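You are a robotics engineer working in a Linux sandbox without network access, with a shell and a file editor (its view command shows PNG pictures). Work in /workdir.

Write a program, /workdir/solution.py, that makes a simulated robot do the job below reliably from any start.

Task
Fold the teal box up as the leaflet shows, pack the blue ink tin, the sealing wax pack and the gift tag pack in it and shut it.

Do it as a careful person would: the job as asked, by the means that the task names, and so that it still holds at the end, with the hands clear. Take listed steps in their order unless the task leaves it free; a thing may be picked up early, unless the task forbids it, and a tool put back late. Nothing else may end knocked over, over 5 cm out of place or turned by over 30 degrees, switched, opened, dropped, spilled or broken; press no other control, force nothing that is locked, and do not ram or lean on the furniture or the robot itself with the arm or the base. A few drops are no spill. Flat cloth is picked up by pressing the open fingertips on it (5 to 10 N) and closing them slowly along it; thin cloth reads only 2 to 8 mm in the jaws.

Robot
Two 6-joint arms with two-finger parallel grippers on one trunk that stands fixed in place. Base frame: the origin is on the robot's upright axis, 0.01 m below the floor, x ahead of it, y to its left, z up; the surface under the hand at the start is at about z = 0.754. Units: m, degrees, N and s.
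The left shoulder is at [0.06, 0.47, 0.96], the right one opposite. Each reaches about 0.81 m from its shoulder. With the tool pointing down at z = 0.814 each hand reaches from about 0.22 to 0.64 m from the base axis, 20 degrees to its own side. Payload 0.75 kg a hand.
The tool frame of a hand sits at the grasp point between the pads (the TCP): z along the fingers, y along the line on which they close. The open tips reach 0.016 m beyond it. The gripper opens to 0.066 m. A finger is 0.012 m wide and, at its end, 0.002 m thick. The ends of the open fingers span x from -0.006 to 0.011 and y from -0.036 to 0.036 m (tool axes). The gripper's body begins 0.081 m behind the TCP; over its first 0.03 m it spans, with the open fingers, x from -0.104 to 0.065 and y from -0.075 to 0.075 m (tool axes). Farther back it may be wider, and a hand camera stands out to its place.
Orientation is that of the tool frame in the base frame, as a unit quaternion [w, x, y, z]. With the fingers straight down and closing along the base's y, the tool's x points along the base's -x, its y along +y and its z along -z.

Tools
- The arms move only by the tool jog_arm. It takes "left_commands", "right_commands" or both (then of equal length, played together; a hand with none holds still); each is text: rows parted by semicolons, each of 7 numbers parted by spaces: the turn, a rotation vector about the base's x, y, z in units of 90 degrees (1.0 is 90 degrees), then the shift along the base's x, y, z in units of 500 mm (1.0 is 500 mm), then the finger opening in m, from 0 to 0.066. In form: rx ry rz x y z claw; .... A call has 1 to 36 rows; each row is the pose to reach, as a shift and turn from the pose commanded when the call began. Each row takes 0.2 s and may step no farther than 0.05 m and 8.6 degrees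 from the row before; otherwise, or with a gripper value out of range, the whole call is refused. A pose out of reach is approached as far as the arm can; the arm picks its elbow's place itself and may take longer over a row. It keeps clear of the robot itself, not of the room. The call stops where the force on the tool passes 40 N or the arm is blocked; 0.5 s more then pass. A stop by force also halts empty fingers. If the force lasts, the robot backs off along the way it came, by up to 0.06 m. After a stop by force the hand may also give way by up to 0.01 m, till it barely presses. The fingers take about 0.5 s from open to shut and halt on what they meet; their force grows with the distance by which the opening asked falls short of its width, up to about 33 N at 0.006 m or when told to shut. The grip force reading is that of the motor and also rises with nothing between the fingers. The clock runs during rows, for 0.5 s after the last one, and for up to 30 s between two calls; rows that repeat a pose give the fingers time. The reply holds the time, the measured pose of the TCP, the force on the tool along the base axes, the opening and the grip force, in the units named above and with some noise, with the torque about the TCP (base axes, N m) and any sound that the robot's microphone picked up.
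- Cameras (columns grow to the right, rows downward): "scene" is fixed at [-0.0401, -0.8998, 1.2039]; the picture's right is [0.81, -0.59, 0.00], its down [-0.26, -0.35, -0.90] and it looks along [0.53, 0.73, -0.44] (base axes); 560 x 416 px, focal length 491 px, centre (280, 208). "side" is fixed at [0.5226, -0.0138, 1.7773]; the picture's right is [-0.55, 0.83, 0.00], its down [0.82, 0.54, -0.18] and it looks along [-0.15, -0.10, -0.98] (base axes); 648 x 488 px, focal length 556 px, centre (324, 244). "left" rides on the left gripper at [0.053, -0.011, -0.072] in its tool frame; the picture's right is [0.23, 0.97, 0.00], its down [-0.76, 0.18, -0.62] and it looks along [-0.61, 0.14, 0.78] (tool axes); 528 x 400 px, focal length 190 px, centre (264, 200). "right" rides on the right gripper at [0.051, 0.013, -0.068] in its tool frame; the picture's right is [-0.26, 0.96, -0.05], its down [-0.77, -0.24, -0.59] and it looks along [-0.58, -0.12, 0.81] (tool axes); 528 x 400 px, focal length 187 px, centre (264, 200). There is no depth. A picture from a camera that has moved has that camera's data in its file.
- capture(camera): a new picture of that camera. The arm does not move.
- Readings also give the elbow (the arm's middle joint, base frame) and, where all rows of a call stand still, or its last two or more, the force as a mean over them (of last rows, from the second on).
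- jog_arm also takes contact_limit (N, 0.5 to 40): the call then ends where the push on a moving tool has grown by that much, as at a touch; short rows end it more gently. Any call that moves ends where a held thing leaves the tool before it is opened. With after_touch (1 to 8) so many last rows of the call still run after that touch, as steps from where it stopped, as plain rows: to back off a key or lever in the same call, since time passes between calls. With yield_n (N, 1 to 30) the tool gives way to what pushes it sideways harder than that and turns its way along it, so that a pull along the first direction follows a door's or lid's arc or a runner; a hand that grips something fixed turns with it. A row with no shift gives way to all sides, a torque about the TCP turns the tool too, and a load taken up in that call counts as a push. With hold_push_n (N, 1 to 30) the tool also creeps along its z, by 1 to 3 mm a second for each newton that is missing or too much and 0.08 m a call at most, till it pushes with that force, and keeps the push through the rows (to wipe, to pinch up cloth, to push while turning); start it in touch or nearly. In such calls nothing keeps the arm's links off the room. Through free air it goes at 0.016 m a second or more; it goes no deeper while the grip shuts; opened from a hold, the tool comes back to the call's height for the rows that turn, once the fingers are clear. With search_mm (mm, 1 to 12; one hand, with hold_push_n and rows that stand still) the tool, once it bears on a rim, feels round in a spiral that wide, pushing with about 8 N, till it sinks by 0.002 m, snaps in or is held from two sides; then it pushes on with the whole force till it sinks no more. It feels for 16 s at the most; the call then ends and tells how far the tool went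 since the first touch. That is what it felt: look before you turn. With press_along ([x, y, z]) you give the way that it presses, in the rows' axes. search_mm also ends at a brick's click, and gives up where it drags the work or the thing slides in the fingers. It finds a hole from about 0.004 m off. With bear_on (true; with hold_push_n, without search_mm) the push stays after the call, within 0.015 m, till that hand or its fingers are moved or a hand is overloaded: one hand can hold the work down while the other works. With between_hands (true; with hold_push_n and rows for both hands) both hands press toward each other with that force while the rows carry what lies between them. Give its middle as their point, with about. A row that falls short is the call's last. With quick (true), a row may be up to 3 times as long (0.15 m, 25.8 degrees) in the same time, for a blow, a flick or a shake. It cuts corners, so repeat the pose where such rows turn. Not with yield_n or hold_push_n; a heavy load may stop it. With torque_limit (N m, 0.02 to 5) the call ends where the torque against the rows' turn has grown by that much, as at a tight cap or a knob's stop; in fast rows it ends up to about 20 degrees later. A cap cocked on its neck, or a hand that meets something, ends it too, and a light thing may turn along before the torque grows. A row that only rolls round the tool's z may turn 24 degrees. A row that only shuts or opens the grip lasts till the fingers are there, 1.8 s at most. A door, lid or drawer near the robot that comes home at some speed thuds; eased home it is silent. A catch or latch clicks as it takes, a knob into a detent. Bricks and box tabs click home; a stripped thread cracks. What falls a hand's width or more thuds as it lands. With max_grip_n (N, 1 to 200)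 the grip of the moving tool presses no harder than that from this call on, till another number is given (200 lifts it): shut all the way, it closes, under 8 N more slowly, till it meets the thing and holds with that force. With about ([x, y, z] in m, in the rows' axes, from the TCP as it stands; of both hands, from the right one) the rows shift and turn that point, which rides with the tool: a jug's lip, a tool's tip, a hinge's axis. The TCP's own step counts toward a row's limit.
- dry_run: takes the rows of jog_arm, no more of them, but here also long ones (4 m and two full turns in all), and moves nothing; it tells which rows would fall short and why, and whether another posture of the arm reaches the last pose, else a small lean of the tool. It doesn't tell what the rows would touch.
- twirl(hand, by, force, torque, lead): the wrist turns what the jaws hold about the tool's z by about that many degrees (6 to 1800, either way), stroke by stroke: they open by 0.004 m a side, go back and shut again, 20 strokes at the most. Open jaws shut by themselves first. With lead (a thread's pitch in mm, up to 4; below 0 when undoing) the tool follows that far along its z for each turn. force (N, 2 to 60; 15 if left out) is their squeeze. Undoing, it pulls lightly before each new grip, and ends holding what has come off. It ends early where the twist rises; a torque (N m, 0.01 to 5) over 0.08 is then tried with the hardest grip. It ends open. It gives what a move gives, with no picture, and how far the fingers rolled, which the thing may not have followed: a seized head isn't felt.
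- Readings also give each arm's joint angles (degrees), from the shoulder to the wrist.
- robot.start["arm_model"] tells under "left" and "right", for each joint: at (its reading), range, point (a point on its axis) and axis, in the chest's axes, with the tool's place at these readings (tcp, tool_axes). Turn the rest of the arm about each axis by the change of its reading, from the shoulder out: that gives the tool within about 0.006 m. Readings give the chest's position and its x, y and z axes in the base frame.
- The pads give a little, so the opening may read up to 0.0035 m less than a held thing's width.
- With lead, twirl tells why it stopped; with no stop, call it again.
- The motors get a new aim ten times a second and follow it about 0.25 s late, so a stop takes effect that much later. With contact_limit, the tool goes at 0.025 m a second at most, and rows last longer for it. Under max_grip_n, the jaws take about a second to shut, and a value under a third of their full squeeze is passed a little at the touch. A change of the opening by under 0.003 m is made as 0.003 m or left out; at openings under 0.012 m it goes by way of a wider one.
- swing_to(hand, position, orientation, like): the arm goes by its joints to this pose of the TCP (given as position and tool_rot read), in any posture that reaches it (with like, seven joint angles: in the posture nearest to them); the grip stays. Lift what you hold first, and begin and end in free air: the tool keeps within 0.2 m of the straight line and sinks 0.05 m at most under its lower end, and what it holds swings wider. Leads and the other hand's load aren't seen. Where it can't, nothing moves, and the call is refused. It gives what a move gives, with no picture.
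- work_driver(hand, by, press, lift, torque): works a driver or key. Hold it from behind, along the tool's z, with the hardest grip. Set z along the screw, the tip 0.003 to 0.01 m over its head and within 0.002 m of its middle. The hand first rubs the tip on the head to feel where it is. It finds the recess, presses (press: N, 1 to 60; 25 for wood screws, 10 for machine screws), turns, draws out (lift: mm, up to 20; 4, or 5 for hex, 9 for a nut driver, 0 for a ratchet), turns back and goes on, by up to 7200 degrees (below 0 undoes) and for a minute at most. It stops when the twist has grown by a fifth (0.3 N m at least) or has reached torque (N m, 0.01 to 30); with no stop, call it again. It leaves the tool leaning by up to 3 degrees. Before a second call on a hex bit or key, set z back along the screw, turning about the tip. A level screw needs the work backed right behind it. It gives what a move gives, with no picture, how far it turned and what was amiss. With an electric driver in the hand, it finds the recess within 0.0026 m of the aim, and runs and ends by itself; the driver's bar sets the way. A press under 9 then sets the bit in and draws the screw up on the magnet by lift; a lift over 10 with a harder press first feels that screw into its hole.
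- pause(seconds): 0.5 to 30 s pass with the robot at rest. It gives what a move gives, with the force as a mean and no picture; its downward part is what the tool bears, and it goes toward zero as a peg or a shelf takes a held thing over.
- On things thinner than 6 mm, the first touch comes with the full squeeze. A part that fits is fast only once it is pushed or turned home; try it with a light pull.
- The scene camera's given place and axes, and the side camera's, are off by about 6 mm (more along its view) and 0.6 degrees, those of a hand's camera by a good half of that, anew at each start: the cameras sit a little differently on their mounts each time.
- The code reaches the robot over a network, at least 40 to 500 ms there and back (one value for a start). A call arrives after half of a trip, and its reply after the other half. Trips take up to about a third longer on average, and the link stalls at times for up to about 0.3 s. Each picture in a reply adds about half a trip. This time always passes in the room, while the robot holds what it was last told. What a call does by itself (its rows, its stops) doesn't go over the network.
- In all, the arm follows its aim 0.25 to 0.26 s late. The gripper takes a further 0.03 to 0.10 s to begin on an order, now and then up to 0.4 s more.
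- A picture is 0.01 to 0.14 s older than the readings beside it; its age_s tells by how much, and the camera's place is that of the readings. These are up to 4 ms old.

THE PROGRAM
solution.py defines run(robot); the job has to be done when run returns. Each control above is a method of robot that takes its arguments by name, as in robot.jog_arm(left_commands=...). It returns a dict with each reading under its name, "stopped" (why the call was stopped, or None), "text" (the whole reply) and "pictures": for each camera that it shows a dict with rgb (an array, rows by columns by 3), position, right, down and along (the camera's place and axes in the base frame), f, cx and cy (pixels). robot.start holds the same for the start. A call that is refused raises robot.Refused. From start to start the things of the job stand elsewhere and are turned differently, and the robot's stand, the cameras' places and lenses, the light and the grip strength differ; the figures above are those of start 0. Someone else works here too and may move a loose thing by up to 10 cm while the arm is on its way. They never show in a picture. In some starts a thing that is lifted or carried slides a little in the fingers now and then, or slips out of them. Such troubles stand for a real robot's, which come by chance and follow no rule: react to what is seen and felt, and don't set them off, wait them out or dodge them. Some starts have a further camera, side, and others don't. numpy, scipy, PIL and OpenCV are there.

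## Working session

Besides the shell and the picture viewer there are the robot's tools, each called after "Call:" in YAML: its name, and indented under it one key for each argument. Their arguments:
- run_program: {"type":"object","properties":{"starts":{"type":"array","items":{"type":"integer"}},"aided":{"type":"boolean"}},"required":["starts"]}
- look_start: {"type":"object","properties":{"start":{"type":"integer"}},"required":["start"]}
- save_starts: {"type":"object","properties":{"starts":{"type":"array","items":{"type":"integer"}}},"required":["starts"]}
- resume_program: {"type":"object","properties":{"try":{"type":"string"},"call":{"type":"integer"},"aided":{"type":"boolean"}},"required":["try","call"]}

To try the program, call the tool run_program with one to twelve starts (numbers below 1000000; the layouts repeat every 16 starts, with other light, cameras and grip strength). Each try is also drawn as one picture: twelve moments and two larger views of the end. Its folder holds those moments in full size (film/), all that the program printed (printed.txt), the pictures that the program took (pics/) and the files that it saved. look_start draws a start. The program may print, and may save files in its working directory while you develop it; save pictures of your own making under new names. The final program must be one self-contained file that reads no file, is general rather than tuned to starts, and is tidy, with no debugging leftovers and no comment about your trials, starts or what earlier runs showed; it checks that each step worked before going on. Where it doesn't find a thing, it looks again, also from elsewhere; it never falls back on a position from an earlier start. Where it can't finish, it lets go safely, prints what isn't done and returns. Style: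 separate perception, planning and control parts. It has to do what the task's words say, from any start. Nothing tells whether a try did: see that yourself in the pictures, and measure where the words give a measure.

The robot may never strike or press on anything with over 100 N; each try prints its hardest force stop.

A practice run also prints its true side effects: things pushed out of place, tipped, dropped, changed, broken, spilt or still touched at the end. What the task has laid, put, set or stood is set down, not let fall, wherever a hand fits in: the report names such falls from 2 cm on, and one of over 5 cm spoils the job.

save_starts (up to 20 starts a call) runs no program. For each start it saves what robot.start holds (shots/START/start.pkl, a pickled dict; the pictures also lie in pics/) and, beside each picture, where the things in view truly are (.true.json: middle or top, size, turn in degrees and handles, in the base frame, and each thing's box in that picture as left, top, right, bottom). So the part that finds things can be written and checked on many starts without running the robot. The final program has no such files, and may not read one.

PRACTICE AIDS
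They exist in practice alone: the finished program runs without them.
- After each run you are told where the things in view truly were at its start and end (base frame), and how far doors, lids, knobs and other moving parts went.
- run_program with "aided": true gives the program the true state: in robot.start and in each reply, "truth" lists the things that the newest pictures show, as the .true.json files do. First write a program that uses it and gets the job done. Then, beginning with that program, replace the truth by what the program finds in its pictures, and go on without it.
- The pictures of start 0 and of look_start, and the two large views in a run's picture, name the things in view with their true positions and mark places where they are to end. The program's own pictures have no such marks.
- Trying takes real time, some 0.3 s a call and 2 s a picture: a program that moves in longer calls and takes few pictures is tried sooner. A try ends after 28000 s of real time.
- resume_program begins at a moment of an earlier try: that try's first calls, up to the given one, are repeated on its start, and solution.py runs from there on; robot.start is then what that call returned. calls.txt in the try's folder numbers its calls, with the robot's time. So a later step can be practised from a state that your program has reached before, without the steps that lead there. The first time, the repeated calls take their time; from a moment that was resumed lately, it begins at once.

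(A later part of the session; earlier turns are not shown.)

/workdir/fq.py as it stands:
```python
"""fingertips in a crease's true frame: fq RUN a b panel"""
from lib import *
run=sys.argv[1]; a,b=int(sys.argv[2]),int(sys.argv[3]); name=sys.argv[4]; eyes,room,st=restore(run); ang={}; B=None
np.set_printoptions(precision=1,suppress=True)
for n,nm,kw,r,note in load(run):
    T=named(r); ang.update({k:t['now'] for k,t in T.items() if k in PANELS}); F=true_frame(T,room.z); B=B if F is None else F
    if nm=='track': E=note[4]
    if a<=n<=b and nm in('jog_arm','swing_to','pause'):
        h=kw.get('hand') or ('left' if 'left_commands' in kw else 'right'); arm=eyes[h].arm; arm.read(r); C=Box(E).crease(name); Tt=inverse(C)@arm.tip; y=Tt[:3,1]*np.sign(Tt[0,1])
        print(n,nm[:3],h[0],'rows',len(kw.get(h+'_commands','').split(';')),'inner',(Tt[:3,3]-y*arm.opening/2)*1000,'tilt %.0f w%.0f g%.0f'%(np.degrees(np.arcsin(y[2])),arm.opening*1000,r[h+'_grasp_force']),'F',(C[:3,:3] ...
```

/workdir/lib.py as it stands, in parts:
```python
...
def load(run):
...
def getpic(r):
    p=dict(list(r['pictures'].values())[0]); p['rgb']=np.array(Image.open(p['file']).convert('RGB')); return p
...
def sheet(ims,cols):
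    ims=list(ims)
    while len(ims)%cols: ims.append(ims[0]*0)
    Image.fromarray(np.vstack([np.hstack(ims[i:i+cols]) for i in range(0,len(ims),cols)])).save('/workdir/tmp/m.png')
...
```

Call:
run_program:
  starts: [19,21,23,24,26,27,28,29,30,31]
  aided: true

```text
start 19: the program ran to its end; ended at 1949 s after 848 calls; force stops 1, the hardest at 43 N; side effects: none; picture: runs/074_start19/film.png
truly, at the start (base frame, m): teal box middle [0.402, -0.086, 0.737], turned -164.0 degrees; blue ink tin middle [0.257, 0.215, 0.749], turned -42.0 degrees; teal box inside top [0.403, -0.088, 0.738], turned -164.0 degrees; sealing wax pack middle [0.343, 0.232, 0.749], turned 142.0 degrees; gift tag pack middle [0.414, 0.246, 0.748], turned -34.0 degrees; teal box right side middle [0.286, -0.12, 0.737], turned to 0.0 degrees (shut 90.0, open 0.0); picking tray middle [0.327, 0.24, 0.741], turned -86.0 degrees; teal box front wall middle [0.371, 0.018, 0.737], turned to -0.0 degrees (shut 90.0, open 0.0); teal box right front ear middle [0.256, -0.017, 0.737], turned to -0.0 degrees (shut 90.0, open 0.0); teal box wall top middle [0.363, 0.046, 0.737], turned to -0.0 degrees (shut 90.0, open 0.0); teal box back wall middle [0.433, -0.19, 0.737], turned to -0.0 degrees (shut 90.0, open 0.0); teal box right back ear middle [0.317, -0.223, 0.737], turned to 0.0 degrees (shut 90.0, open 0.0); teal box inner wall middle [0.355, 0.075, 0.737], turned to -0.0 degrees (shut 90.0, open 0.0); teal box left side middle [0.518, -0.052, 0.737], turned to 0.0 degrees (shut 90.0, open 0.0); desk calendar middle [0.648, 0.422, 0.83], turned 118.0 degrees; teal box left front ear middle [0.487, 0.051, 0.737], turned to -0.0 degrees (shut 90.0, open 0.0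)
truly, at the end (base frame, m): teal box middle [0.378, -0.077, 0.737], turned -169.0 degrees; blue ink tin middle [0.343, -0.066, 0.748], turned 101.0 degrees; teal box inside top [0.378, -0.078, 0.738], turned -169.0 degrees; sealing wax pack middle [0.396, -0.122, 0.748], turned 10.0 degrees; gift tag pack middle [0.407, -0.051, 0.747], turned -79.0 degrees; teal box lid flap middle [0.43, -0.354, 0.826], turned to 32.8 degrees (shut 90.0, open 0.0); teal box right lid wing middle [0.328, -0.286, 0.791], turned to 94.0 degrees (shut 90.0, open 0.0); teal box lid middle [0.416, -0.276, 0.772], turned to 27.1 degrees (shut 90.0, open 0.0); picking tray middle [0.327, 0.24, 0.741], turned -86.0 degrees; teal box left lid wing middle [0.503, -0.253, 0.791], turned to 88.4 degrees (shut 90.0, open 0.0); teal box right back ear middle [0.329, -0.173, 0.763], turned to 75.5 degrees (shut 90.0, open 0.0); teal box back wall middle [0.398, -0.183, 0.737], turned to -0.0 degrees (shut 90.0, open 0.0); teal box left back ear middle [0.46, -0.152, 0.763], turned to 67.4 degrees (shut 90.0, open 0.0); desk calendar middle [0.648, 0.422, 0.83], turned 118.0 degrees; teal box right side middle [0.286, -0.094, 0.763], turned to 89.7 degrees (shut 90.0, open 0.0)
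truly, parts that move: teal box right side turns from 90 (shut) to 0 (open) degrees: 0 at the start, 0 to 139.9 on the way, 89.7 at the end; teal box front wall turns from 90 (shut) to 0 (open) degrees: -0 at the start, -3.3 to 90.9 on the way, 89.5 at the end; teal box right front ear turns from 90 (shut) to 0 (open) degrees: -0 at the start, -10.9 to 142.4 on the way, 89.6 at the end; teal box wall top turns from 90 (shut) to 0 (open) degrees: -0 at the start, -0.1 to 96.2 on the way, 90.4 at the end; teal box back wall turns from 90 (shut) to 0 (open) degrees: -0 at the start, -1.8 to 0.3 on the way, -0 at the end; teal box right back ear turns from 90 (shut) to 0 (open) degrees: 0 at the start, -10.9 to 152.5 on the way, 75.5 at the end; teal box inner wall turns from 90 (shut) to 0 (open) degrees: -0 at the start, -0 to 109.9 on the way, 88.8 at the end; teal box left side turns from 90 (shut) to 0 (open) degrees: 0 at the start, 0 to 145 on the way, 90.7 at the end
shut the lid | met 0.38 moved -0 -0 0 err 1 -2 0.5 BW 42/-0 lid 0/27 LF 45/33 nwing 104/94 NBE 90/76

FAILED the box can't be made out

start 21: the program ran to its end; ended at 1740 s after 889 calls; force stops 0; side effects: none; picture: runs/074_start21/film.png
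truly, at the start (base frame, m): teal box middle [0.326, 0.043, 0.744], turned -176.0 degrees; blue ink tin middle [0.216, 0.352, 0.755], turned 50.0 degrees; teal box inside top [0.326, 0.041, 0.745], turned -176.0 degrees; sealing wax pack middle [0.283, 0.338, 0.756], turned 83.0 degrees; gift tag pack middle [0.37, 0.342, 0.755], turned 6.0 degrees; teal box right side middle [0.206, 0.034, 0.744], turned to 0.0 degrees (shut 90.0, open 0.0); teal box front wall middle [0.318, 0.151, 0.744], turned to -0.0 degrees (shut 90.0, open 0.0); teal box right front ear middle [0.198, 0.141, 0.744], turned to -0.0 degrees (shut 90.0, open 0.0); teal box wall top middle [0.316, 0.18, 0.744], turned to -0.0 degrees (shut 90.0, open 0.0); teal box back wall middle [0.334, -0.065, 0.744], turned to -0.0 degrees (shut 90.0, open 0.0); teal box right back ear middle [0.214, -0.073, 0.744], turned to 0.0 degrees (shut 90.0, open 0.0); teal box inner wall middle [0.314, 0.21, 0.744], turned to -0.0 degrees (shut 90.0, open 0.0); teal box left side middle [0.446, 0.052, 0.744], turned to 0.0 degrees (shut 90.0, open 0.0); teal box left front ear middle [0.438, 0.159, 0.744], turned to -0.0 degrees (shut 90.0, open 0.0); teal box left back ear middle [0.454, -0.056, 0.744], turned to 0.0 degrees (shut 90.0, open 0.0); picking tray middle [0.285, 0.349, 0.749], turned -86.0 degrees
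truly, at the end (base frame, m): teal box middle [0.368, -0.024, 0.744], turned -171.0 degrees; blue ink tin middle [0.33, -0.015, 0.754], turned 99.0 degrees; teal box inside top [0.368, -0.025, 0.745], turned -171.0 degrees; sealing wax pack middle [0.383, -0.072, 0.754], turned 10.0 degrees; gift tag pack middle [0.398, -0.001, 0.754], turned 100.0 degrees; picking tray middle [0.285, 0.349, 0.749], turned -86.0 degrees; teal box right back ear middle [0.316, -0.111, 0.77], turned to 89.5 degrees (shut 90.0, open 0.0); teal box back wall middle [0.381, -0.105, 0.77], turned to 87.6 degrees (shut 90.0, open 0.0); teal box wall top middle [0.356, 0.054, 0.797], turned to 84.6 degrees (shut 90.0, open 0.0); teal box left back ear middle [0.444, -0.091, 0.77], turned to 89.5 degrees (shut 90.0, open 0.0); teal box front wall middle [0.355, 0.057, 0.77], turned to 89.5 degrees (shut 90.0, open 0.0); teal box inner wall middle [0.356, 0.05, 0.771], turned to 94.6 degrees (shut 90.0, open 0.0); teal box lid flap middle [0.357, 0.046, 0.775], turned to 87.6 degrees (shut 90.0, open 0.0); teal box left front ear middle [0.42, 0.064, 0.77], turned to 89.6 degrees (shut 90.0, open 0.0); teal box right front ear middle [0.292, 0.044, 0.77], turned to 89.6 degrees (shut 90.0, open 0.0); teal box right lid wing middle [0.281, -0.041, 0.777], turned to 92.7 degrees (shut 90.0, open 0.0)
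truly, parts that move: teal box right side turns from 90 (shut) to 0 (open) degrees: 0 at the start, 0 to 143.4 on the way, 89.6 at the end; teal box front wall turns from 90 (shut) to 0 (open) degrees: -0 at the start, -1.6 to 91.1 on the way, 89.5 at the end; teal box right front ear turns from 90 (shut) to 0 (open) degrees: -0 at the start, -20.1 to 140.8 on the way, 89.6 at the end; teal box wall top turns from 90 (shut) to 0 (open) degrees: -0 at the start, -0.1 to 84.9 on the way, 84.6 at the end; teal box back wall turns from 90 (shut) to 0 (open) degrees: -0 at the start, -3.8 to 90.5 on the way, 87.6 at the end; teal box right back ear turns from 90 (shut) to 0 (open) degrees: 0 at the start, -20.1 to 152.8 on the way, 89.5 at the end; teal box inner wall turns from 90 (shut) to 0 (open) degrees: -0 at the start, -0 to 120.9 on the way, 94.6 at the end; teal box left side turns from 90 (shut) to 0 (open) degrees: 0 at the start, 0 to 146.6 on the way, 89.9 at the end
shut the lid | l e -4 -2 -0 w32 g0 F 0 -1 -4
  887 met 0.82 moved 0 2 0 err 1 3 0.6 BW 88/88 lid 92/92 LF 92/88
MARK call 888 t 1736.5

start 23: the program ran to its end; ended at 1975 s after 927 calls; force stops 11, the hardest at 49 N; side effects: pz tray was pushed out of place; pz ink was dropped, not set down; blue ink tin was let fall 7 cm into its place; picture: runs/074_start23/film.png
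truly, at the start (base frame, m): teal box middle [0.454, -0.204, 0.75], turned 173.0 degrees; blue ink tin middle [0.536, 0.052, 0.762], turned -168.0 degrees; teal box inside top [0.453, -0.205, 0.752], turned 173.0 degrees; sealing wax pack middle [0.526, 0.165, 0.763], turned 176.0 degrees; gift tag pack middle [0.509, 0.238, 0.762], turned -3.0 degrees; teal box right side middle [0.334, -0.189, 0.75], turned to 0.0 degrees (shut 90.0, open 0.0); teal box right front ear middle [0.347, -0.082, 0.75], turned to -0.0 degrees (shut 90.0, open 0.0); teal box right back ear middle [0.321, -0.295, 0.75], turned to 0.0 degrees (shut 90.0, open 0.0); teal box front wall middle [0.467, -0.096, 0.75], turned to -0.0 degrees (shut 90.0, open 0.0); teal box wall top middle [0.471, -0.066, 0.75], turned to -0.0 degrees (shut 90.0, open 0.0); teal box back wall middle [0.44, -0.311, 0.75], turned to -0.0 degrees (shut 90.0, open 0.0); teal box inner wall middle [0.474, -0.037, 0.75], turned to -0.0 degrees (shut 90.0, open 0.0); teal box right lid wing middle [0.318, -0.403, 0.75], turned to 0.0 degrees (shut 90.0, open 0.0); teal box left side middle [0.573, -0.219, 0.75], turned to 0.0 degrees (shut 90.0, open 0.0); teal box lid middle [0.427, -0.413, 0.75], turned to 0.0 degrees (shut 90.0, open 0.0); teal box left front ear middle [0.587, -0.112, 0.75], turned to -0.0 degrees (shut 90.0, open 0.0)
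truly, at the end (base frame, m): teal box middle [0.421, -0.031, 0.75], turned 172.0 degrees; blue ink tin middle [0.384, -0.013, 0.761], turned 86.0 degrees; teal box inside top [0.421, -0.032, 0.752], turned 172.0 degrees; sealing wax pack middle [0.423, -0.089, 0.762], turned 174.0 degrees; gift tag pack middle [0.452, -0.021, 0.761], turned -91.0 degrees; teal box right back ear middle [0.346, -0.099, 0.777], turned to 89.4 degrees (shut 90.0, open 0.0); teal box back wall middle [0.409, -0.113, 0.777], turned to 86.2 degrees (shut 90.0, open 0.0); picking tray middle [0.548, 0.208, 0.755], turned 7.0 degrees; teal box left back ear middle [0.474, -0.118, 0.777], turned to 89.4 degrees (shut 90.0, open 0.0); teal box right front ear middle [0.369, 0.056, 0.777], turned to 89.6 degrees (shut 90.0, open 0.0); teal box lid middle [0.42, -0.042, 0.825], turned to 77.8 degrees (shut 90.0, open 0.0); teal box lid flap middle [0.431, 0.036, 0.824], turned to 90.4 degrees (shut 90.0, open 0.0); teal box wall top middle [0.433, 0.047, 0.803], turned to 94.8 degrees (shut 90.0, open 0.0); teal box right lid wing middle [0.333, -0.02, 0.806], turned to 92.4 degrees (shut 90.0, open 0.0); teal box front wall middle [0.433, 0.05, 0.777], turned to 89.5 degrees (shut 90.0, open 0.0); teal box inner wall middle [0.432, 0.043, 0.777], turned to 84.4 degrees (shut 90.0, open 0.0)
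truly, parts that move: teal box right side turns from 90 (shut) to 0 (open) degrees: 0 at the start, 0 to 147.7 on the way, 89.9 at the end; teal box right front ear turns from 90 (shut) to 0 (open) degrees: -0 at the start, -35 to 142.7 on the way, 89.6 at the end; teal box right back ear turns from 90 (shut) to 0 (open) degrees: 0 at the start, -34.9 to 153.9 on the way, 89.4 at the end; teal box front wall turns from 90 (shut) to 0 (open) degrees: -0 at the start, -3.4 to 90.3 on the way, 89.5 at the end; teal box wall top turns from 90 (shut) to 0 (open) degrees: -0 at the start, -0.2 to 97.6 on the way, 94.8 at the end; teal box back wall turns from 90 (shut) to 0 (open) degrees: -0 at the start, -1.7 to 90.5 on the way, 86.2 at the end; teal box inner wall turns from 90 (shut) to 0 (open) degrees: -0 at the start, -0 to 109.6 on the way, 84.4 at the end; teal box right lid wing turns from 90 (shut) to 0 (open) degrees: 0 at the start, 0 to 157.9 on the way, 92.4 at the end
shut the lid | w31 g0 F -0 0 -4
  926 met 0.82 moved 2 -1 1 err -1 2 0.4 BW 86/86 lid 79/78 LF 92/90

FAILED the lid doesn't stay shut

start 24: the program ran to its end; ended at 1945 s after 946 calls; force stops 0; side effects: none; picture: runs/074_start24/film.png
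truly, at the start (base frame, m): teal box middle [0.396, -0.152, 0.744], turned -171.0 degrees; blue ink tin middle [0.536, 0.102, 0.756], turned 77.0 degrees; teal box inside top [0.397, -0.153, 0.746], turned -171.0 degrees; sealing wax pack middle [0.481, 0.188, 0.756], turned -142.0 degrees; gift tag pack middle [0.46, 0.256, 0.756], turned 52.0 degrees; teal box front wall middle [0.379, -0.045, 0.744], turned to -0.0 degrees (shut 90.0, open 0.0); teal box right front ear middle [0.26, -0.065, 0.744], turned to -0.0 degrees (shut 90.0, open 0.0); teal box right side middle [0.277, -0.171, 0.744], turned to 0.0 degrees (shut 90.0, open 0.0); teal box wall top middle [0.375, -0.015, 0.744], turned to -0.0 degrees (shut 90.0, open 0.0); teal box inner wall middle [0.37, 0.014, 0.744], turned to -0.0 degrees (shut 90.0, open 0.0); picking tray middle [0.485, 0.175, 0.749], turned 26.0 degrees; teal box back wall middle [0.413, -0.259, 0.744], turned to -0.0 degrees (shut 90.0, open 0.0); teal box right back ear middle [0.294, -0.277, 0.744], turned to 0.0 degrees (shut 90.0, open 0.0); teal box left front ear middle [0.498, -0.026, 0.744], turned to -0.0 degrees (shut 90.0, open 0.0); teal box left side middle [0.515, -0.133, 0.744], turned to 0.0 degrees (shut 90.0, open 0.0); teal box left back ear middle [0.532, -0.239, 0.744], turned to 0.0 degrees (shut 90.0, open 0.0)
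truly, at the end (base frame, m): teal box middle [0.453, -0.06, 0.744], turned 165.0 degrees; sealing wax pack middle [0.444, -0.117, 0.755], turned 162.0 degrees; gift tag pack middle [0.489, -0.059, 0.755], turned 74.0 degrees; teal box lid flap middle [0.429, -0.152, 0.95], turned to 47.3 degrees (shut 90.0, open 0.0); teal box lid middle [0.424, -0.171, 0.86], turned to 45.4 degrees (shut 90.0, open 0.0); teal box right lid wing middle [0.344, -0.129, 0.862], turned to 92.3 degrees (shut 90.0, open 0.0); teal box left lid wing middle [0.515, -0.174, 0.862], turned to 93.6 degrees (shut 90.0, open 0.0); teal box back wall middle [0.428, -0.157, 0.764], turned to 47.0 degrees (shut 90.0, open 0.0); teal box right back ear middle [0.371, -0.12, 0.771], turned to 89.5 degrees (shut 90.0, open 0.0); picking tray middle [0.497, 0.196, 0.749], turned 33.0 degrees; teal box left back ear middle [0.495, -0.153, 0.77], turned to 89.5 degrees (shut 90.0, open 0.0); teal box right side middle [0.363, -0.036, 0.771], turned to 90.1 degrees (shut 90.0, open 0.0); lotion bottle middle [0.685, 0.329, 0.829], turned -127.0 degrees
truly, parts that move: teal box front wall turns from 90 (shut) to 0 (open) degrees: -0 at the start, -3 to 90.4 on the way, 89.5 at the end; teal box right front ear turns from 90 (shut) to 0 (open) degrees: -0 at the start, -18.8 to 142 on the way, 89.6 at the end; teal box right side turns from 90 (shut) to 0 (open) degrees: 0 at the start, 0 to 142.3 on the way, 90.1 at the end; teal box wall top turns from 90 (shut) to 0 (open) degrees: -0 at the start, -0.1 to 97.8 on the way, 89.7 at the end; teal box inner wall turns from 90 (shut) to 0 (open) degrees: -0 at the start, -0 to 110.3 on the way, 89.5 at the end; teal box back wall turns from 90 (shut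) to 0 (open) degrees: -0 at the start, -1.6 to 90.5 on the way, 47 at the end; teal box right back ear turns from 90 (shut) to 0 (open) degrees: 0 at the start, -18.8 to 154.4 on the way, 89.5 at the end; teal box left front ear turns from 90 (shut) to 0 (open) degrees: -0 at the start, -54.9 to 141.5 on the way, 89.6 at the end
shut the lid | 0.2
  940 met 0.30 moved 1 -0 0 err 2 0 0.1
  944 met 0.39 moved -0 -5 0 err 2 -4 0.2

FAILED the box can't be made out

start 26: the program ran to its end; ended at 1598 s after 712 calls; force stops 0; side effects: none; picture: runs/074_start26/film.png
truly, at the start (base frame, m): teal box middle [0.377, -0.246, 0.746], turned 176.0 degrees; blue ink tin middle [0.42, 0.009, 0.757], turned -63.0 degrees; teal box inside top [0.377, -0.248, 0.748], turned 176.0 degrees; sealing wax pack middle [0.436, 0.102, 0.757], turned -63.0 degrees; gift tag pack middle [0.483, 0.195, 0.758], turned 155.0 degrees; teal box right side middle [0.257, -0.238, 0.746], turned to 0.0 degrees (shut 90.0, open 0.0); teal box front wall middle [0.385, -0.138, 0.746], turned to -0.0 degrees (shut 90.0, open 0.0); teal box back wall middle [0.37, -0.354, 0.746], turned to -0.0 degrees (shut 90.0, open 0.0); teal box wall top middle [0.387, -0.108, 0.746], turned to -0.0 degrees (shut 90.0, open 0.0); teal box right front ear middle [0.265, -0.13, 0.746], turned to -0.0 degrees (shut 90.0, open 0.0); teal box left side middle [0.498, -0.255, 0.746], turned to 0.0 degrees (shut 90.0, open 0.0); teal box right back ear middle [0.25, -0.345, 0.746], turned to 0.0 degrees (shut 90.0, open 0.0); teal box inner wall middle [0.389, -0.079, 0.746], turned to -0.0 degrees (shut 90.0, open 0.0); teal box left front ear middle [0.505, -0.147, 0.746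], turned to -0.0 degrees (shut 90.0, open 0.0); teal box left back ear middle [0.49, -0.362, 0.746], turned to 0.0 degrees (shut 90.0, open 0.0); picking tray middle [0.449, 0.102, 0.751], turned -27.0 degrees
truly, at the end (base frame, m): teal box middle [0.346, -0.13, 0.746], turned 170.0 degrees; blue ink tin middle [0.317, -0.107, 0.757], turned -100.0 degrees; teal box inside top [0.345, -0.132, 0.748], turned 170.0 degrees; sealing wax pack middle [0.342, -0.187, 0.756], turned -11.0 degrees; gift tag pack middle [0.378, -0.124, 0.758], turned 79.0 degrees; teal box back wall middle [0.331, -0.211, 0.773], turned to 87.6 degrees (shut 90.0, open 0.0); teal box left back ear middle [0.396, -0.219, 0.773], turned to 89.5 degrees (shut 90.0, open 0.0); teal box right back ear middle [0.268, -0.196, 0.773], turned to 89.4 degrees (shut 90.0, open 0.0); teal box lid middle [0.344, -0.137, 0.799], turned to 92.4 degrees (shut 90.0, open 0.0); teal box left lid wing middle [0.432, -0.149, 0.779], turned to 91.9 degrees (shut 90.0, open 0.0); teal box right lid wing middle [0.258, -0.118, 0.779], turned to 93.4 degrees (shut 90.0, open 0.0); teal box left side middle [0.438, -0.147, 0.773], turned to 89.4 degrees (shut 90.0, open 0.0); teal box right side middle [0.253, -0.113, 0.773], turned to 89.3 degrees (shut 90.0, open 0.0); box leaflet middle [0.668, -0.344, 0.878], turned -90.0 degrees; picking tray middle [0.45, 0.125, 0.751], turned -26.0 degrees; teal box wall top middle [0.359, -0.053, 0.8], turned to 88.1 degrees (shut 90.0, open 0.0)
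truly, parts that move: teal box right side turns from 90 (shut) to 0 (open) degrees: 0 at the start, 0 to 145.6 on the way, 89.3 at the end; teal box front wall turns from 90 (shut) to 0 (open) degrees: -0 at the start, -3.4 to 91 on the way, 89.5 at the end; teal box back wall turns from 90 (shut) to 0 (open) degrees: -0 at the start, -1.8 to 90.5 on the way, 87.6 at the end; teal box wall top turns from 90 (shut) to 0 (open) degrees: -0 at the start, -0.1 to 88.3 on the way, 88.1 at the end; teal box right front ear turns from 90 (shut) to 0 (open) degrees: -0 at the start, -28 to 142 on the way, 89.6 at the end; teal box left side turns from 90 (shut) to 0 (open) degrees: 0 at the start, 0 to 142.5 on the way, 89.4 at the end; teal box right back ear turns from 90 (shut) to 0 (open) degrees: 0 at the start, -28 to 152.6 on the way, 89.4 at the end; teal box inner wall turns from 90 (shut) to 0 (open) degrees: -0 at the start, -0 to 114.5 on the way, 91.1 at the end
shut the lid |  -2 1 -1 w32 g0 F -0 -1 -4
  710 met 0.89 moved -0 0 0 err -3 -0 0.0 BW 88/88 lid 92/92 LF 92/87
MARK call 711 t 1594.6

start 27: the program ran to its end; ended at 1937 s after 838 calls; force stops 0; side effects: none; picture: runs/074_start27/film.png
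truly, at the start (base frame, m): teal box middle [0.323, -0.219, 0.74], turned -178.0 degrees; blue ink tin middle [0.389, 0.219, 0.752], turned -14.0 degrees; teal box inside top [0.323, -0.221, 0.742], turned -178.0 degrees; sealing wax pack middle [0.378, 0.134, 0.752], turned 149.0 degrees; gift tag pack middle [0.356, 0.044, 0.752], turned 42.0 degrees; picking tray middle [0.378, 0.134, 0.745], turned 179.0 degrees; teal box left side middle [0.443, -0.216, 0.74], turned to 0.0 degrees (shut 90.0, open 0.0); teal box front wall middle [0.319, -0.111, 0.74], turned to -0.0 degrees (shut 90.0, open 0.0); teal box inner wall middle [0.318, -0.052, 0.74], turned to -0.0 degrees (shut 90.0, open 0.0); teal box left front ear middle [0.44, -0.108, 0.74], turned to -0.0 degrees (shut 90.0, open 0.0); teal box wall top middle [0.318, -0.081, 0.74], turned to -0.0 degrees (shut 90.0, open 0.0); teal box back wall middle [0.326, -0.328, 0.74], turned to -0.0 degrees (shut 90.0, open 0.0); teal box left back ear middle [0.447, -0.323, 0.74], turned to 0.0 degrees (shut 90.0, open 0.0); teal box right side middle [0.202, -0.223, 0.74], turned to 0.0 degrees (shut 90.0, open 0.0); box leaflet middle [0.573, -0.361, 0.872], turned -87.0 degrees; teal box right front ear middle [0.199, -0.116, 0.74], turned to -0.0 degrees (shut 90.0, open 0.0)
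truly, at the end (base frame, m): teal box middle [0.285, -0.113, 0.74], turned 179.0 degrees; blue ink tin middle [0.252, -0.089, 0.751], turned 89.0 degrees; teal box inside top [0.285, -0.115, 0.742], turned 179.0 degrees; sealing wax pack middle [0.29, -0.162, 0.751], turned 175.0 degrees; gift tag pack middle [0.318, -0.096, 0.751], turned -91.0 degrees; teal box back wall middle [0.285, -0.196, 0.767], turned to 87.6 degrees (shut 90.0, open 0.0); teal box left back ear middle [0.349, -0.192, 0.767], turned to 89.5 degrees (shut 90.0, open 0.0); teal box right back ear middle [0.22, -0.191, 0.767], turned to 89.5 degrees (shut 90.0, open 0.0); teal box lid middle [0.285, -0.121, 0.794], turned to 92.2 degrees (shut 90.0, open 0.0); box leaflet middle [0.628, -0.355, 0.872], turned -85.0 degrees; teal box left lid wing middle [0.374, -0.118, 0.773], turned to 92.5 degrees (shut 90.0, open 0.0); teal box left side middle [0.379, -0.114, 0.767], turned to 89.6 degrees (shut 90.0, open 0.0); picking tray middle [0.378, 0.134, 0.745], turned 179.0 degrees; teal box right lid wing middle [0.195, -0.116, 0.773], turned to 88.1 degrees (shut 90.0, open 0.0); teal box right side middle [0.191, -0.113, 0.767], turned to 89.8 degrees (shut 90.0, open 0.0); teal box wall top middle [0.286, -0.035, 0.794], turned to 85.8 degrees (shut 90.0, open 0.0)
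truly, parts that move: teal box left side turns from 90 (shut) to 0 (open) degrees: 0 at the start, 0 to 140.9 on the way, 89.6 at the end; teal box front wall turns from 90 (shut) to 0 (open) degrees: -0 at the start, -2.5 to 90.9 on the way, 89.5 at the end; teal box inner wall turns from 90 (shut) to 0 (open) degrees: -0 at the start, -0 to 113.4 on the way, 93.4 at the end; teal box left front ear turns from 90 (shut) to 0 (open) degrees: -0 at the start, -12.9 to 142.1 on the way, 89.6 at the end; teal box wall top turns from 90 (shut) to 0 (open) degrees: -0 at the start, -0.1 to 85.9 on the way, 85.8 at the end; teal box back wall turns from 90 (shut) to 0 (open) degrees: -0 at the start, -1.7 to 90.5 on the way, 87.6 at the end; teal box left back ear turns from 90 (shut) to 0 (open) degrees: 0 at the start, -12.9 to 151.7 on the way, 89.5 at the end; teal box right side turns from 90 (shut) to 0 (open) degrees: 0 at the start, 0 to 142.8 on the way, 89.8 at the end
shut the lid | r e 1 1 1 w31 g0 F 1 -1 -4
  836 met 0.86 moved -0 0 0 err -2 1 -0.0 BW 89/88 lid 90/92 LF 92/88
MARK call 837 t 1932.8

start 28: the program ran to its end; ended at 908 s after 372 calls; force stops 1, the hardest at 40 N; side effects: none; picture: runs/074_start28/film.png
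truly, at the start (base frame, m): teal box middle [0.487, -0.076, 0.744], turned -171.0 degrees; blue ink tin middle [0.48, 0.382, 0.756], turned -6.0 degrees; teal box inside top [0.488, -0.078, 0.746], turned -171.0 degrees; sealing wax pack middle [0.514, 0.318, 0.755], turned -175.0 degrees; gift tag pack middle [0.491, 0.237, 0.755], turned 157.0 degrees; teal box right side middle [0.368, -0.095, 0.744], turned to 0.0 degrees (shut 90.0, open 0.0); teal box right front ear middle [0.351, 0.011, 0.744], turned to -0.0 degrees (shut 90.0, open 0.0); picking tray middle [0.501, 0.322, 0.749], turned -176.0 degrees; teal box front wall middle [0.47, 0.031, 0.744], turned to -0.0 degrees (shut 90.0, open 0.0); teal box wall top middle [0.465, 0.06, 0.744], turned to -0.0 degrees (shut 90.0, open 0.0); teal box right back ear middle [0.385, -0.201, 0.744], turned to 0.0 degrees (shut 90.0, open 0.0); teal box inner wall middle [0.461, 0.089, 0.744], turned to -0.0 degrees (shut 90.0, open 0.0); teal box back wall middle [0.505, -0.183, 0.744], turned to -0.0 degrees (shut 90.0, open 0.0); teal box left front ear middle [0.589, 0.049, 0.744], turned to -0.0 degrees (shut 90.0, open 0.0); teal box left side middle [0.606, -0.057, 0.744], turned to 0.0 degrees (shut 90.0, open 0.0); teal box right lid wing middle [0.413, -0.306, 0.744], turned to 0.0 degrees (shut 90.0, open 0.0)
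truly, at the end (base frame, m): teal box middle [0.425, -0.161, 0.744], turned -180.0 degrees; blue ink tin middle [0.48, 0.382, 0.756], turned -6.0 degrees; teal box inside top [0.425, -0.163, 0.746], turned -180.0 degrees; sealing wax pack middle [0.514, 0.318, 0.755], turned -175.0 degrees; gift tag pack middle [0.491, 0.237, 0.755], turned 157.0 degrees; teal box right lid wing middle [0.316, -0.376, 0.745], turned to 0.4 degrees (shut 90.0, open 0.0); teal box right back ear middle [0.358, -0.239, 0.774], turned to 91.1 degrees (shut 90.0, open 0.0); teal box lid middle [0.426, -0.373, 0.744], turned to 0.0 degrees (shut 90.0, open 0.0); teal box lid flap middle [0.426, -0.471, 0.745], turned to 0.3 degrees (shut 90.0, open 0.0); teal box back wall middle [0.426, -0.27, 0.744], turned to -0.0 degrees (shut 90.0, open 0.0); picking tray middle [0.501, 0.322, 0.749], turned -176.0 degrees; teal box right side middle [0.329, -0.162, 0.771], turned to 83.8 degrees (shut 90.0, open 0.0); teal box left back ear middle [0.492, -0.239, 0.773], turned to 90.5 degrees (shut 90.0, open 0.0); teal box left lid wing middle [0.536, -0.376, 0.744], turned to 0.1 degrees (shut 90.0, open 0.0); teal box left side middle [0.521, -0.161, 0.771], turned to 86.2 degrees (shut 90.0, open 0.0); teal box right front ear middle [0.357, -0.08, 0.774], turned to 83.8 degrees (shut 90.0, open 0.0)
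truly, parts that move: teal box right side turns from 90 (shut) to 0 (open) degrees: 0 at the start, 0 to 141.4 on the way, 83.8 at the end; teal box right front ear turns from 90 (shut) to 0 (open) degrees: -0 at the start, -15.5 to 141.5 on the way, 83.8 at the end; teal box front wall turns from 90 (shut) to 0 (open) degrees: -0 at the start, -2 to 47.1 on the way, 23.8 at the end; teal box wall top turns from 90 (shut) to 0 (open) degrees: -0 at the start, -0.1 to 2.1 on the way, 1.3 at the end; teal box right back ear turns from 90 (shut) to 0 (open) degrees: 0 at the start, -15.5 to 153.2 on the way, 91.1 at the end; teal box inner wall turns from 90 (shut) to 0 (open) degrees: -0 at the start, -0 to 0.9 on the way, 0.2 at the end; teal box back wall turns from 90 (shut) to 0 (open) degrees: -0 at the start, -2.9 to 0.3 on the way, -0 at the end; teal box left front ear turns from 90 (shut) to 0 (open) degrees: -0 at the start, -24.2 to 141.7 on the way, 83.7 at the end
lock the front wall | | r e 1 -1 -1 w30 g0 F -0 -0 -4
  370 met 0.85 moved -3 2 0 err -3 3 0.1
 [l6 -20]
FAILED the hands have no room for it

start 29: the program ran to its end; ended at 2061 s after 858 calls; force stops 0; side effects: none; picture: runs/074_start29/film.png
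truly, at the start (base frame, m): teal box middle [0.271, 0.004, 0.754], turned -173.0 degrees; blue ink tin middle [0.447, 0.282, 0.766], turned -120.0 degrees; teal box inside top [0.272, 0.002, 0.756], turned -173.0 degrees; sealing wax pack middle [0.374, 0.307, 0.767], turned -139.0 degrees; gift tag pack middle [0.291, 0.353, 0.766], turned -3.0 degrees; teal box front wall middle [0.257, 0.111, 0.754], turned to -0.0 degrees (shut 90.0, open 0.0); teal box left side middle [0.391, 0.019, 0.754], turned to 0.0 degrees (shut 90.0, open 0.0); teal box wall top middle [0.254, 0.141, 0.754], turned to -0.0 degrees (shut 90.0, open 0.0); teal box left front ear middle [0.377, 0.126, 0.754], turned to -0.0 degrees (shut 90.0, open 0.0); teal box back wall middle [0.285, -0.104, 0.754], turned to -0.0 degrees (shut 90.0, open 0.0); teal box right side middle [0.152, -0.012, 0.754], turned to 0.0 degrees (shut 90.0, open 0.0); teal box inner wall middle [0.25, 0.17, 0.754], turned to -0.0 degrees (shut 90.0, open 0.0); teal box left back ear middle [0.405, -0.087, 0.754], turned to 0.0 degrees (shut 90.0, open 0.0); teal box right back ear middle [0.166, -0.118, 0.754], turned to 0.0 degrees (shut 90.0, open 0.0); teal box lid middle [0.299, -0.206, 0.754], turned to 0.0 degrees (shut 90.0, open 0.0); teal box left lid wing middle [0.408, -0.195, 0.754], turned to 0.0 degrees (shut 90.0, open 0.0)
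truly, at the end (base frame, m): teal box middle [0.381, 0.009, 0.754], turned -176.0 degrees; blue ink tin middle [0.345, 0.012, 0.765], turned 97.0 degrees; sealing wax pack middle [0.406, -0.042, 0.765], turned 10.0 degrees; gift tag pack middle [0.425, 0.022, 0.765], turned 94.0 degrees; picking tray middle [0.364, 0.314, 0.759], turned 62.0 degrees; dish soap middle [0.537, 0.461, 0.865], turned 168.0 degrees; teal box wall top middle [0.375, 0.088, 0.807], turned to 92.3 degrees (shut 90.0, open 0.0); teal box front wall middle [0.375, 0.091, 0.781], turned to 89.5 degrees (shut 90.0, open 0.0); teal box inner wall middle [0.375, 0.084, 0.781], turned to 86.9 degrees (shut 90.0, open 0.0); teal box lid flap middle [0.376, 0.079, 0.785], turned to 87.3 degrees (shut 90.0, open 0.0); teal box right back ear middle [0.322, -0.074, 0.781], turned to 89.5 degrees (shut 90.0, open 0.0); teal box back wall middle [0.387, -0.073, 0.781], turned to 87.6 degrees (shut 90.0, open 0.0); teal box left front ear middle [0.439, 0.092, 0.781], turned to 89.6 degrees (shut 90.0, open 0.0); teal box left back ear middle [0.451, -0.064, 0.781], turned to 89.5 degrees (shut 90.0, open 0.0); spray bottle middle [0.714, 0.39, 0.888], turned -74.0 degrees
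truly, parts that move: teal box front wall turns from 90 (shut) to 0 (open) degrees: -0 at the start, -1.1 to 89.9 on the way, 89.5 at the end; teal box left side turns from 90 (shut) to 0 (open) degrees: 0 at the start, 0 to 146.9 on the way, 90.6 at the end; teal box wall top turns from 90 (shut) to 0 (open) degrees: -0 at the start, -0.1 to 97.4 on the way, 92.3 at the end; teal box left front ear turns from 90 (shut) to 0 (open) degrees: -0 at the start, -27.9 to 141.7 on the way, 89.6 at the end; teal box back wall turns from 90 (shut) to 0 (open) degrees: -0 at the start, -1.8 to 90.5 on the way, 87.6 at the end; teal box right side turns from 90 (shut) to 0 (open) degrees: 0 at the start, 0 to 142.6 on the way, 90.6 at the end; teal box inner wall turns from 90 (shut) to 0 (open) degrees: -0 at the start, -0 to 108.1 on the way, 86.9 at the end; teal box left back ear turns from 90 (shut) to 0 (open) degrees: 0 at the start, -27.9 to 150.5 on the way, 89.5 at the end
shut the lid |  -2 -2 1 w31 g0 F -0 1 -4
  856 met 0.81 moved -1 0 0 err -1 -1 -0.3 BW 87/88 lid 92/92 LF 92/87
MARK call 857 t 2057.2

start 30: the program ran to its end; ended at 269 s after 148 calls; force stops 2, the hardest at 40 N; side effects: order box is still touched; order box flap is still touched; order box back is still touched; picture: runs/074_start30/film.png
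truly, at the start (base frame, m): teal box middle [0.393, -0.114, 0.753], turned 177.0 degrees; blue ink tin middle [0.44, 0.197, 0.765], turned 164.0 degrees; teal box inside top [0.393, -0.116, 0.755], turned 177.0 degrees; sealing wax pack middle [0.513, 0.197, 0.765], turned -92.0 degrees; gift tag pack middle [0.596, 0.164, 0.764], turned -107.0 degrees; teal box right side middle [0.272, -0.108, 0.753], turned to 0.0 degrees (shut 90.0, open 0.0); teal box inner wall middle [0.4, 0.054, 0.753], turned to -0.0 degrees (shut 90.0, open 0.0); teal box right back ear middle [0.267, -0.216, 0.753], turned to 0.0 degrees (shut 90.0, open 0.0); teal box back wall middle [0.388, -0.222, 0.753], turned to -0.0 degrees (shut 90.0, open 0.0); picking tray middle [0.517, 0.175, 0.758], turned -106.0 degrees; teal box wall top middle [0.399, 0.024, 0.753], turned to -0.0 degrees (shut 90.0, open 0.0); teal box right front ear middle [0.277, -0.001, 0.753], turned to -0.0 degrees (shut 90.0, open 0.0); teal box front wall middle [0.398, -0.006, 0.753], turned to -0.0 degrees (shut 90.0, open 0.0); teal box left side middle [0.513, -0.119, 0.753], turned to 0.0 degrees (shut 90.0, open 0.0); teal box right lid wing middle [0.273, -0.323, 0.753], turned to 0.0 degrees (shut 90.0, open 0.0); teal box lid middle [0.383, -0.325, 0.753], turned to 0.0 degrees (shut 90.0, open 0.0)
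truly, at the end (base frame, m): teal box middle [0.363, -0.456, 1.045], turned 116.0 degrees; blue ink tin middle [0.44, 0.197, 0.765], turned 164.0 degrees; teal box inside top [0.361, -0.455, 1.046], turned 116.0 degrees; sealing wax pack middle [0.513, 0.197, 0.765], turned -92.0 degrees; gift tag pack middle [0.596, 0.164, 0.764], turned -107.0 degrees; teal box right side middle [0.343, -0.392, 0.969], turned to 83.1 degrees (shut 90.0, open 0.0); teal box right back ear middle [0.237, -0.402, 0.987], turned to -3.0 degrees (shut 90.0, open 0.0); teal box back wall middle [0.257, -0.463, 1.065], turned to 5.5 degrees (shut 90.0, open 0.0); teal box right front ear middle [0.448, -0.382, 0.948], turned to -3.1 degrees (shut 90.0, open 0.0); teal box lid middle [0.157, -0.458, 1.091], turned to 4.7 degrees (shut 90.0, open 0.0); teal box right lid wing middle [0.131, -0.413, 0.993], turned to -1.4 degrees (shut 90.0, open 0.0); teal box front wall middle [0.469, -0.446, 1.025], turned to -0.1 degrees (shut 90.0, open 0.0); teal box left side middle [0.387, -0.505, 1.152], turned to 0.2 degrees (shut 90.0, open 0.0); teal box left back ear middle [0.282, -0.515, 1.171], turned to -1.3 degrees (shut 90.0, open 0.0); teal box wall top middle [0.498, -0.443, 1.02], turned to -0.0 degrees (shut 90.0, open 0.0); teal box inner wall middle [0.527, -0.441, 1.014], turned to -0.0 degrees (shut 90.0, open 0.0)
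truly, parts that move: teal box right side turns from 90 (shut) to 0 (open) degrees: 0 at the start, 0 to 142.1 on the way, 83.1 at the end; teal box inner wall turns from 90 (shut) to 0 (open) degrees: -0 at the start, -0 to -0 on the way, -0 at the end; teal box right back ear turns from 90 (shut) to 0 (open) degrees: 0 at the start, -16.2 to 0 on the way, -3 at the end; teal box back wall turns from 90 (shut) to 0 (open) degrees: -0 at the start, -2.3 to 5.5 on the way, 5.5 at the end; teal box wall top turns from 90 (shut) to 0 (open) degrees: -0 at the start, -0 to -0 on the way, -0 at the end; teal box right front ear turns from 90 (shut) to 0 (open) degrees: -0 at the start, -16.3 to -0 on the way, -3.1 at the end; teal box front wall turns from 90 (shut) to 0 (open) degrees: -0 at the start, -0.1 to 0.2 on the way, -0.1 at the end; teal box left side turns from 90 (shut) to 0 (open) degrees: 0 at the start, 0 to 1.2 on the way, 0.2 at the end
fold the sides up | r -138 -178 133.7 NS 50/83
  146 met 0.05 moved -76 -108 17 err -8 116 127.6 NS 50/83

FAILED the box can't be made out

start 31: the program ran to its end; ended at 1399 s after 682 calls; force stops 0; side effects: none; picture: runs/074_start31/film.png
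truly, at the start (base frame, m): teal box middle [0.361, -0.152, 0.754], turned 168.0 degrees; blue ink tin middle [0.455, 0.283, 0.765], turned 53.0 degrees; teal box inside top [0.361, -0.153, 0.755], turned 168.0 degrees; sealing wax pack middle [0.445, 0.186, 0.765], turned -13.0 degrees; gift tag pack middle [0.422, 0.103, 0.765], turned 16.0 degrees; teal box back wall middle [0.338, -0.258, 0.754], turned to -0.0 degrees (shut 90.0, open 0.0); teal box left side middle [0.479, -0.177, 0.754], turned to 0.0 degrees (shut 90.0, open 0.0); teal box front wall middle [0.384, -0.046, 0.754], turned to -0.0 degrees (shut 90.0, open 0.0); teal box left back ear middle [0.456, -0.282, 0.754], turned to 0.0 degrees (shut 90.0, open 0.0); teal box right side middle [0.244, -0.126, 0.754], turned to 0.0 degrees (shut 90.0, open 0.0); teal box wall top middle [0.391, -0.017, 0.754], turned to -0.0 degrees (shut 90.0, open 0.0); teal box left front ear middle [0.502, -0.072, 0.754], turned to -0.0 degrees (shut 90.0, open 0.0); box leaflet middle [0.595, -0.289, 0.885], turned -111.0 degrees; teal box right back ear middle [0.221, -0.231, 0.754], turned to 0.0 degrees (shut 90.0, open 0.0); picking tray middle [0.438, 0.206, 0.758], turned -8.0 degrees; teal box inner wall middle [0.397, 0.012, 0.754], turned to -0.0 degrees (shut 90.0, open 0.0)
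truly, at the end (base frame, m): teal box middle [0.348, -0.04, 0.754], turned 178.0 degrees; blue ink tin middle [0.31, -0.025, 0.764], turned -92.0 degrees; teal box inside top [0.348, -0.042, 0.755], turned 178.0 degrees; sealing wax pack middle [0.351, -0.093, 0.764], turned -3.0 degrees; gift tag pack middle [0.382, -0.024, 0.764], turned -92.0 degrees; picking tray middle [0.439, 0.209, 0.758], turned -8.0 degrees; teal box back wall middle [0.345, -0.123, 0.78], turned to 87.6 degrees (shut 90.0, open 0.0); teal box right back ear middle [0.281, -0.117, 0.78], turned to 89.5 degrees (shut 90.0, open 0.0); box leaflet middle [0.615, -0.291, 0.885], turned -108.0 degrees; teal box left back ear middle [0.41, -0.12, 0.78], turned to 89.5 degrees (shut 90.0, open 0.0); teal box wall top middle [0.35, 0.038, 0.807], turned to 94.7 degrees (shut 90.0, open 0.0); teal box lid middle [0.347, -0.047, 0.807], turned to 92.5 degrees (shut 90.0, open 0.0); teal box right front ear middle [0.285, 0.04, 0.78], turned to 89.6 degrees (shut 90.0, open 0.0); teal box front wall middle [0.35, 0.042, 0.78], turned to 89.5 degrees (shut 90.0, open 0.0); teal box right lid wing middle [0.26, -0.042, 0.786], turned to 96.4 degrees (shut 90.0, open 0.0); teal box inner wall middle [0.35, 0.034, 0.78], turned to 84.5 degrees (shut 90.0, open 0.0)
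truly, parts that move: teal box back wall turns from 90 (shut) to 0 (open) degrees: -0 at the start, -10.5 to 90.5 on the way, 87.6 at the end; teal box left side turns from 90 (shut) to 0 (open) degrees: 0 at the start, 0 to 146.6 on the way, 89.8 at the end; teal box front wall turns from 90 (shut) to 0 (open) degrees: -0 at the start, -1.6 to 89.8 on the way, 89.5 at the end; teal box left back ear turns from 90 (shut) to 0 (open) degrees: 0 at the start, -27.9 to 151.2 on the way, 89.5 at the end; teal box right side turns from 90 (shut) to 0 (open) degrees: 0 at the start, 0 to 142.2 on the way, 89.8 at the end; teal box wall top turns from 90 (shut) to 0 (open) degrees: -0 at the start, -0.2 to 97.7 on the way, 94.7 at the end; teal box left front ear turns from 90 (shut) to 0 (open) degrees: -0 at the start, -27.9 to 141.9 on the way, 89.6 at the end; teal box right back ear turns from 90 (shut) to 0 (open) degrees: 0 at the start, -16.8 to 150.6 on the way, 89.5 at the end
shut the lid | e -1 -2 -0 w31 g0 F 1 -1 -3
  680 met 0.81 moved -0 -0 0 err 1 5 1.0 BW 89/88 lid 92/92 LF 92/87
MARK call 681 t 1395.9
```

```bash
cd /workdir && ./sum 074 -m && ./strokes 074
```

```text
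074_start19 fb:0 @50|s:11+2s L-46 !2 @185|fbe:1 @205|nbe:1 @225|ffe:1+1s @253|nfe:1 @272|sfw:1 @290|lfw:2+2s !2 @408|lw:12+1s @538|lf:5 !1 @592|bw:3+2s @690|pbit:1 @713|pswp:1+1s @751|pgtp:1 @776|sl:1+1s => the box can't be made out 1817.0
074_start21 fb:0 @49|s:15+4s L-31 !3 @248|fbe:1 @268|nbe:1 @288|ffe:1+1s @318|nfe:1+1s @349|sfw:1 @368|lfw:2+1s !2 @505|lw:12+2s !1 @648|lf:4 @691|bw:1+1s @715|pbit:1 L3 @739|pswp:1+1s @774|pgtp:1 @798|sl:3+1s @888 => ok 1736.5
074_start23 fb:0 @51|s:11 !2 @167|fbe:1 @187|nbe:1+1s @216|ffe:1+1s @245|nfe:1+1s @274|sfw:1 @292|lfw:1+1s L7 !1 @368|lw:11+2s L7 @498|lf:4 @539|bw:1+1s @563|pbit:1+1s @597|pswp:1+1s @632|pgtp:1+1s @671|sl:8+11s !11 => the lid doesn't stay shut 1428.5
074_start24 fb:0 @50|s:9+2s !5 @178|fbe:1 @198|nbe:1 @218|ffe:1+1s @247|nfe:1 @266|sfw:1 @284|lfw:0+2s !2 @371|lw:9+3s !1 @498|lf:3 @530|bw:1+1s @554|pbit:1 @579|pswp:1+1s !1 @636|pgtp:1 @661|sl:6+3s => the box can't be made out 1401.1
074_start26 fb:0 @51|s:11+1s L-4 !2 @177|fbe:1+1s @206|nbe:1 @226|ffe:1 @245|nfe:1+1s L0 @274|sfw:1+1s @301|lfw:1+1s @376|lw:10+2s @495|lf:4 @536|bw:1+1s @560|pbit:1 @583|pswp:1+1s L6 @619|pgtp:1+1s @655|sl:2+1s @711 => ok 1594.6
074_start27 fb:0 @50|s:18+3s L-39 !1 @264|fbe:1+1s @293|nbe:1+1s @322|ffe:1 @341|nfe:1 L0 @360|sfw:1+1s @387|lfw:1+1s @461|lw:14+3s @633|lf:3 @665|bw:1+1s @689|pbit:1+1s @723|pswp:1+1s @758|pgtp:1 @781|sl:2+1s @837 => ok 1932.8
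074_start28 fb:0 @51|s:13+3s L-67 !3 @221|fbe:1+1s @250|nbe:1 @270|ffe:1+1s @298|nfe:1+1s @327|sfw:1+1s @355|lfw:0+1s L-27 => the hands have no room for it 864.0
074_start29 fb:0 @50|s:11+3s L-63 !1 @191|fbe:1 @211|nbe:1 @231|ffe:1 @251|nfe:1+1s @280|sfw:1 @299|lfw:1+1s !1 @375|lw:10+2s !1 @496|lf:5+1s @557|bw:1+1s @581|pbit:1 !1 @624|pswp:1 @647|pgtp:1 @671|sl:6+1s @857 => ok 2057.2
074_start30 fb:0 @51|s:5+1s L5 !3 => the box can't be made out 89.7
074_start31 fb:0 @50|s:10+1s L-3 @161|fbe:1 @181|nbe:1+1s @210|ffe:1 L6 @230|nfe:1+1s @259|sfw:1 @278|lfw:1+1s !1 @354|lw:11+3s L7 !2 @498|lf:3 @530|bw:1+1s @554|pbit:1 @577|pswp:1+1s @612|pgtp:1 @635|sl:2 @681 => ok 1395.9
start19  |NS r10: 12 26 r12: 33 r16: 56 r10: 83 83 |FS r10: 12 25 39 59 86 |fwing r6: 13 20 26 51 61 97 |nwing r7: 12 24 35 38 57 94 |LF r6: 10 10 21 37 49
start21  |FS l1: 10 23 37 57 75 84 |NS l1: 10 l5: 23 l9: 29 36 r13: 57 r11: 79 80 81 85 |fwing r6: 4 12 20 27 52 59 r8: 94 |nwing r7: 12 24 37 56 95 |LF r6: 0 16 25 47
start23  |FS r14: 12 r10: 25 38 57 88 |NS r11: 10 23 32 54 64 r13: 86 |fwing r6: 8 17 24 52 62 95 |nwing r7: 14 26 33 54 94 |LF r6: 7 20 35 47
start24  |FS r10: 16 27 37 58 89 |NS r11: 17 30 52 62 r17: 83 |fwing r8: 14 25 r6: 50 62 96 |nwing r7: 18 28 39 58 95 |LF r6: 18 27 43
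start26  |FS r10: 12 25 38 58 85 |NS r11: 9 24 31 38 58 84 |fwing r6: 13 24 41 60 93 |nwing r7: 14 26 34 56 94 |LF r6: 16 25 36 46
start27  |FS r10: 5 19 29 54 80 82 82 82 82 84 84 |NS r19: 12 26 r15: 34 r11: 55 62 80 85 |fwing r8: 0 0 0 3 12 21 39 60 r6: 94 |nwing r7: 15 26 34 55 88 |LF r6: 12 22 42
start28  |NS r11: 13 r13: 27 r11: 33 r17: 57 r11: 80 82 83 |FS r10: 13 r12: 25 50 62 83 86
start29  |FS l1: 13 26 37 61 r10: 83 88 |NS r11: 13 27 34 58 85 |fwing r6: 14 25 54 64 r8: 97 |nwing r7: 15 26 35 57 96 |LF r6: 4 19 28 40 50
start30  |NS r11: 14 27 35 56 r17: 83 83 83 83
start31  |FS r10: 14 25 37 58 87 |NS r15: 12 25 r11: 36 57 84 |fwing r6: 9 r8: 21 27 r6: 51 64 98 |nwing r7: 18 27 36 57 97 |LF r6: 18 29 46
```

```bash
cd /workdir && W=120 ./seg 074 30 sides | sed -n '11,24p'; ./py fq.py 074_start30 113 122 'near side' | cut -c1-130 | grep -v ' l rows'
```

```text
 [r11 25] 101 glimpse 0.72 moved 0 0 0 err 5 1 -0.2
 108 met 0.67 moved 2 2 0 err 5 1 -0.3 NS 56/56
 [r17 15] 110 glimpse 0.74 moved 0 0 0 err 5 1 -0.3
 ! 114 stopped in row 6 (right hand): the force on the tool passed its limit at 40 N 
 123 met 0.13 moved 37 67 5 err 158 -47 -13.4 NS 93/83
 127 met 0.04 moved 42 104 12 err 21 46 -6.0 NS 68/83
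 142 met 0.02 moved -92 -136 21 err -138 -178 133.7 NS 50/83
 146 met 0.05 moved -76 -108 17 err -8 116 127.6 NS 50/83

FAILED the box can't be made out
113 pau r rows 1 inner [-42.6  48.8   3.5] tilt 55 w20 g14 F [11.  7. 25.] ang 142 box [5. 5.] z 3.1 1 
114 jog r rows 23 inner [-40.5  51.1   2.2] tilt 56 w34 g1 F [6. 6. 4.] ang 125 box [4. 1.] z 3.1 0 stopped in row 6 (right hand):
115 swi r rows 1 inner [-37.5  52.    8.3] tilt 56 w25 g2 F [-7. -6. -4.] ang 135 box [0. 1.] z 8.1 1 
117 jog r rows 11 inner [-73.7  52.2  48.5] tilt 56 w66 g0 F [-1. -0. -4.] ang 84 box [36.  0.] z 53.1 4 
119 jog r rows 19 inner [-21.8 324.  248.2] tilt -0 w66 g0 F [-10.  -2.   4.] ang 83 box [  -7. -338.] z 293.1 66 
120 jog r rows 13 inner [-113.4   -0.6  112.2] tilt 0 w66 g0 F [ 4.  7. -1.] ang 83 box [35. 67.] z 156.1 65 
122 jog r rows 6 inner [ 49.3   3.9 114.6] tilt -0 w66 g0 F [-3. -6. -1.] ang 83 box [-128.   61.] z 159.1 66 
```

```bash
cd /workdir && cat > cap.py <<'E'
"""cap.py COLS SCALE RUN:call,call ... -> tmp/m.png"""
from lib import *
ims=[]
for a in sys.argv[3:]:
    run,ns=a.split(':'); L=[l for l in load(run) if l[1]=='capture']
    for n in ns.split(','):
        l=min(L,key=lambda l:abs(l[0]-int(n))); im=getpic(l[3])['rgb']; k=float(sys.argv[2]); im=cv2.resize((255*(im/255.)**.6).astype('u1'),(int(528*k),int(400*k)),interpolation=cv2.INTER_AREA); cv2.putText(im,str(l[0]),(3,14),0,.5,(255,255,0)); ims.append(im)
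sheet(ims,int(sys.argv[1]))
E
./py cap.py 2 1.1 074_start30:121 073_start12:130
```

```text
(no output)
```

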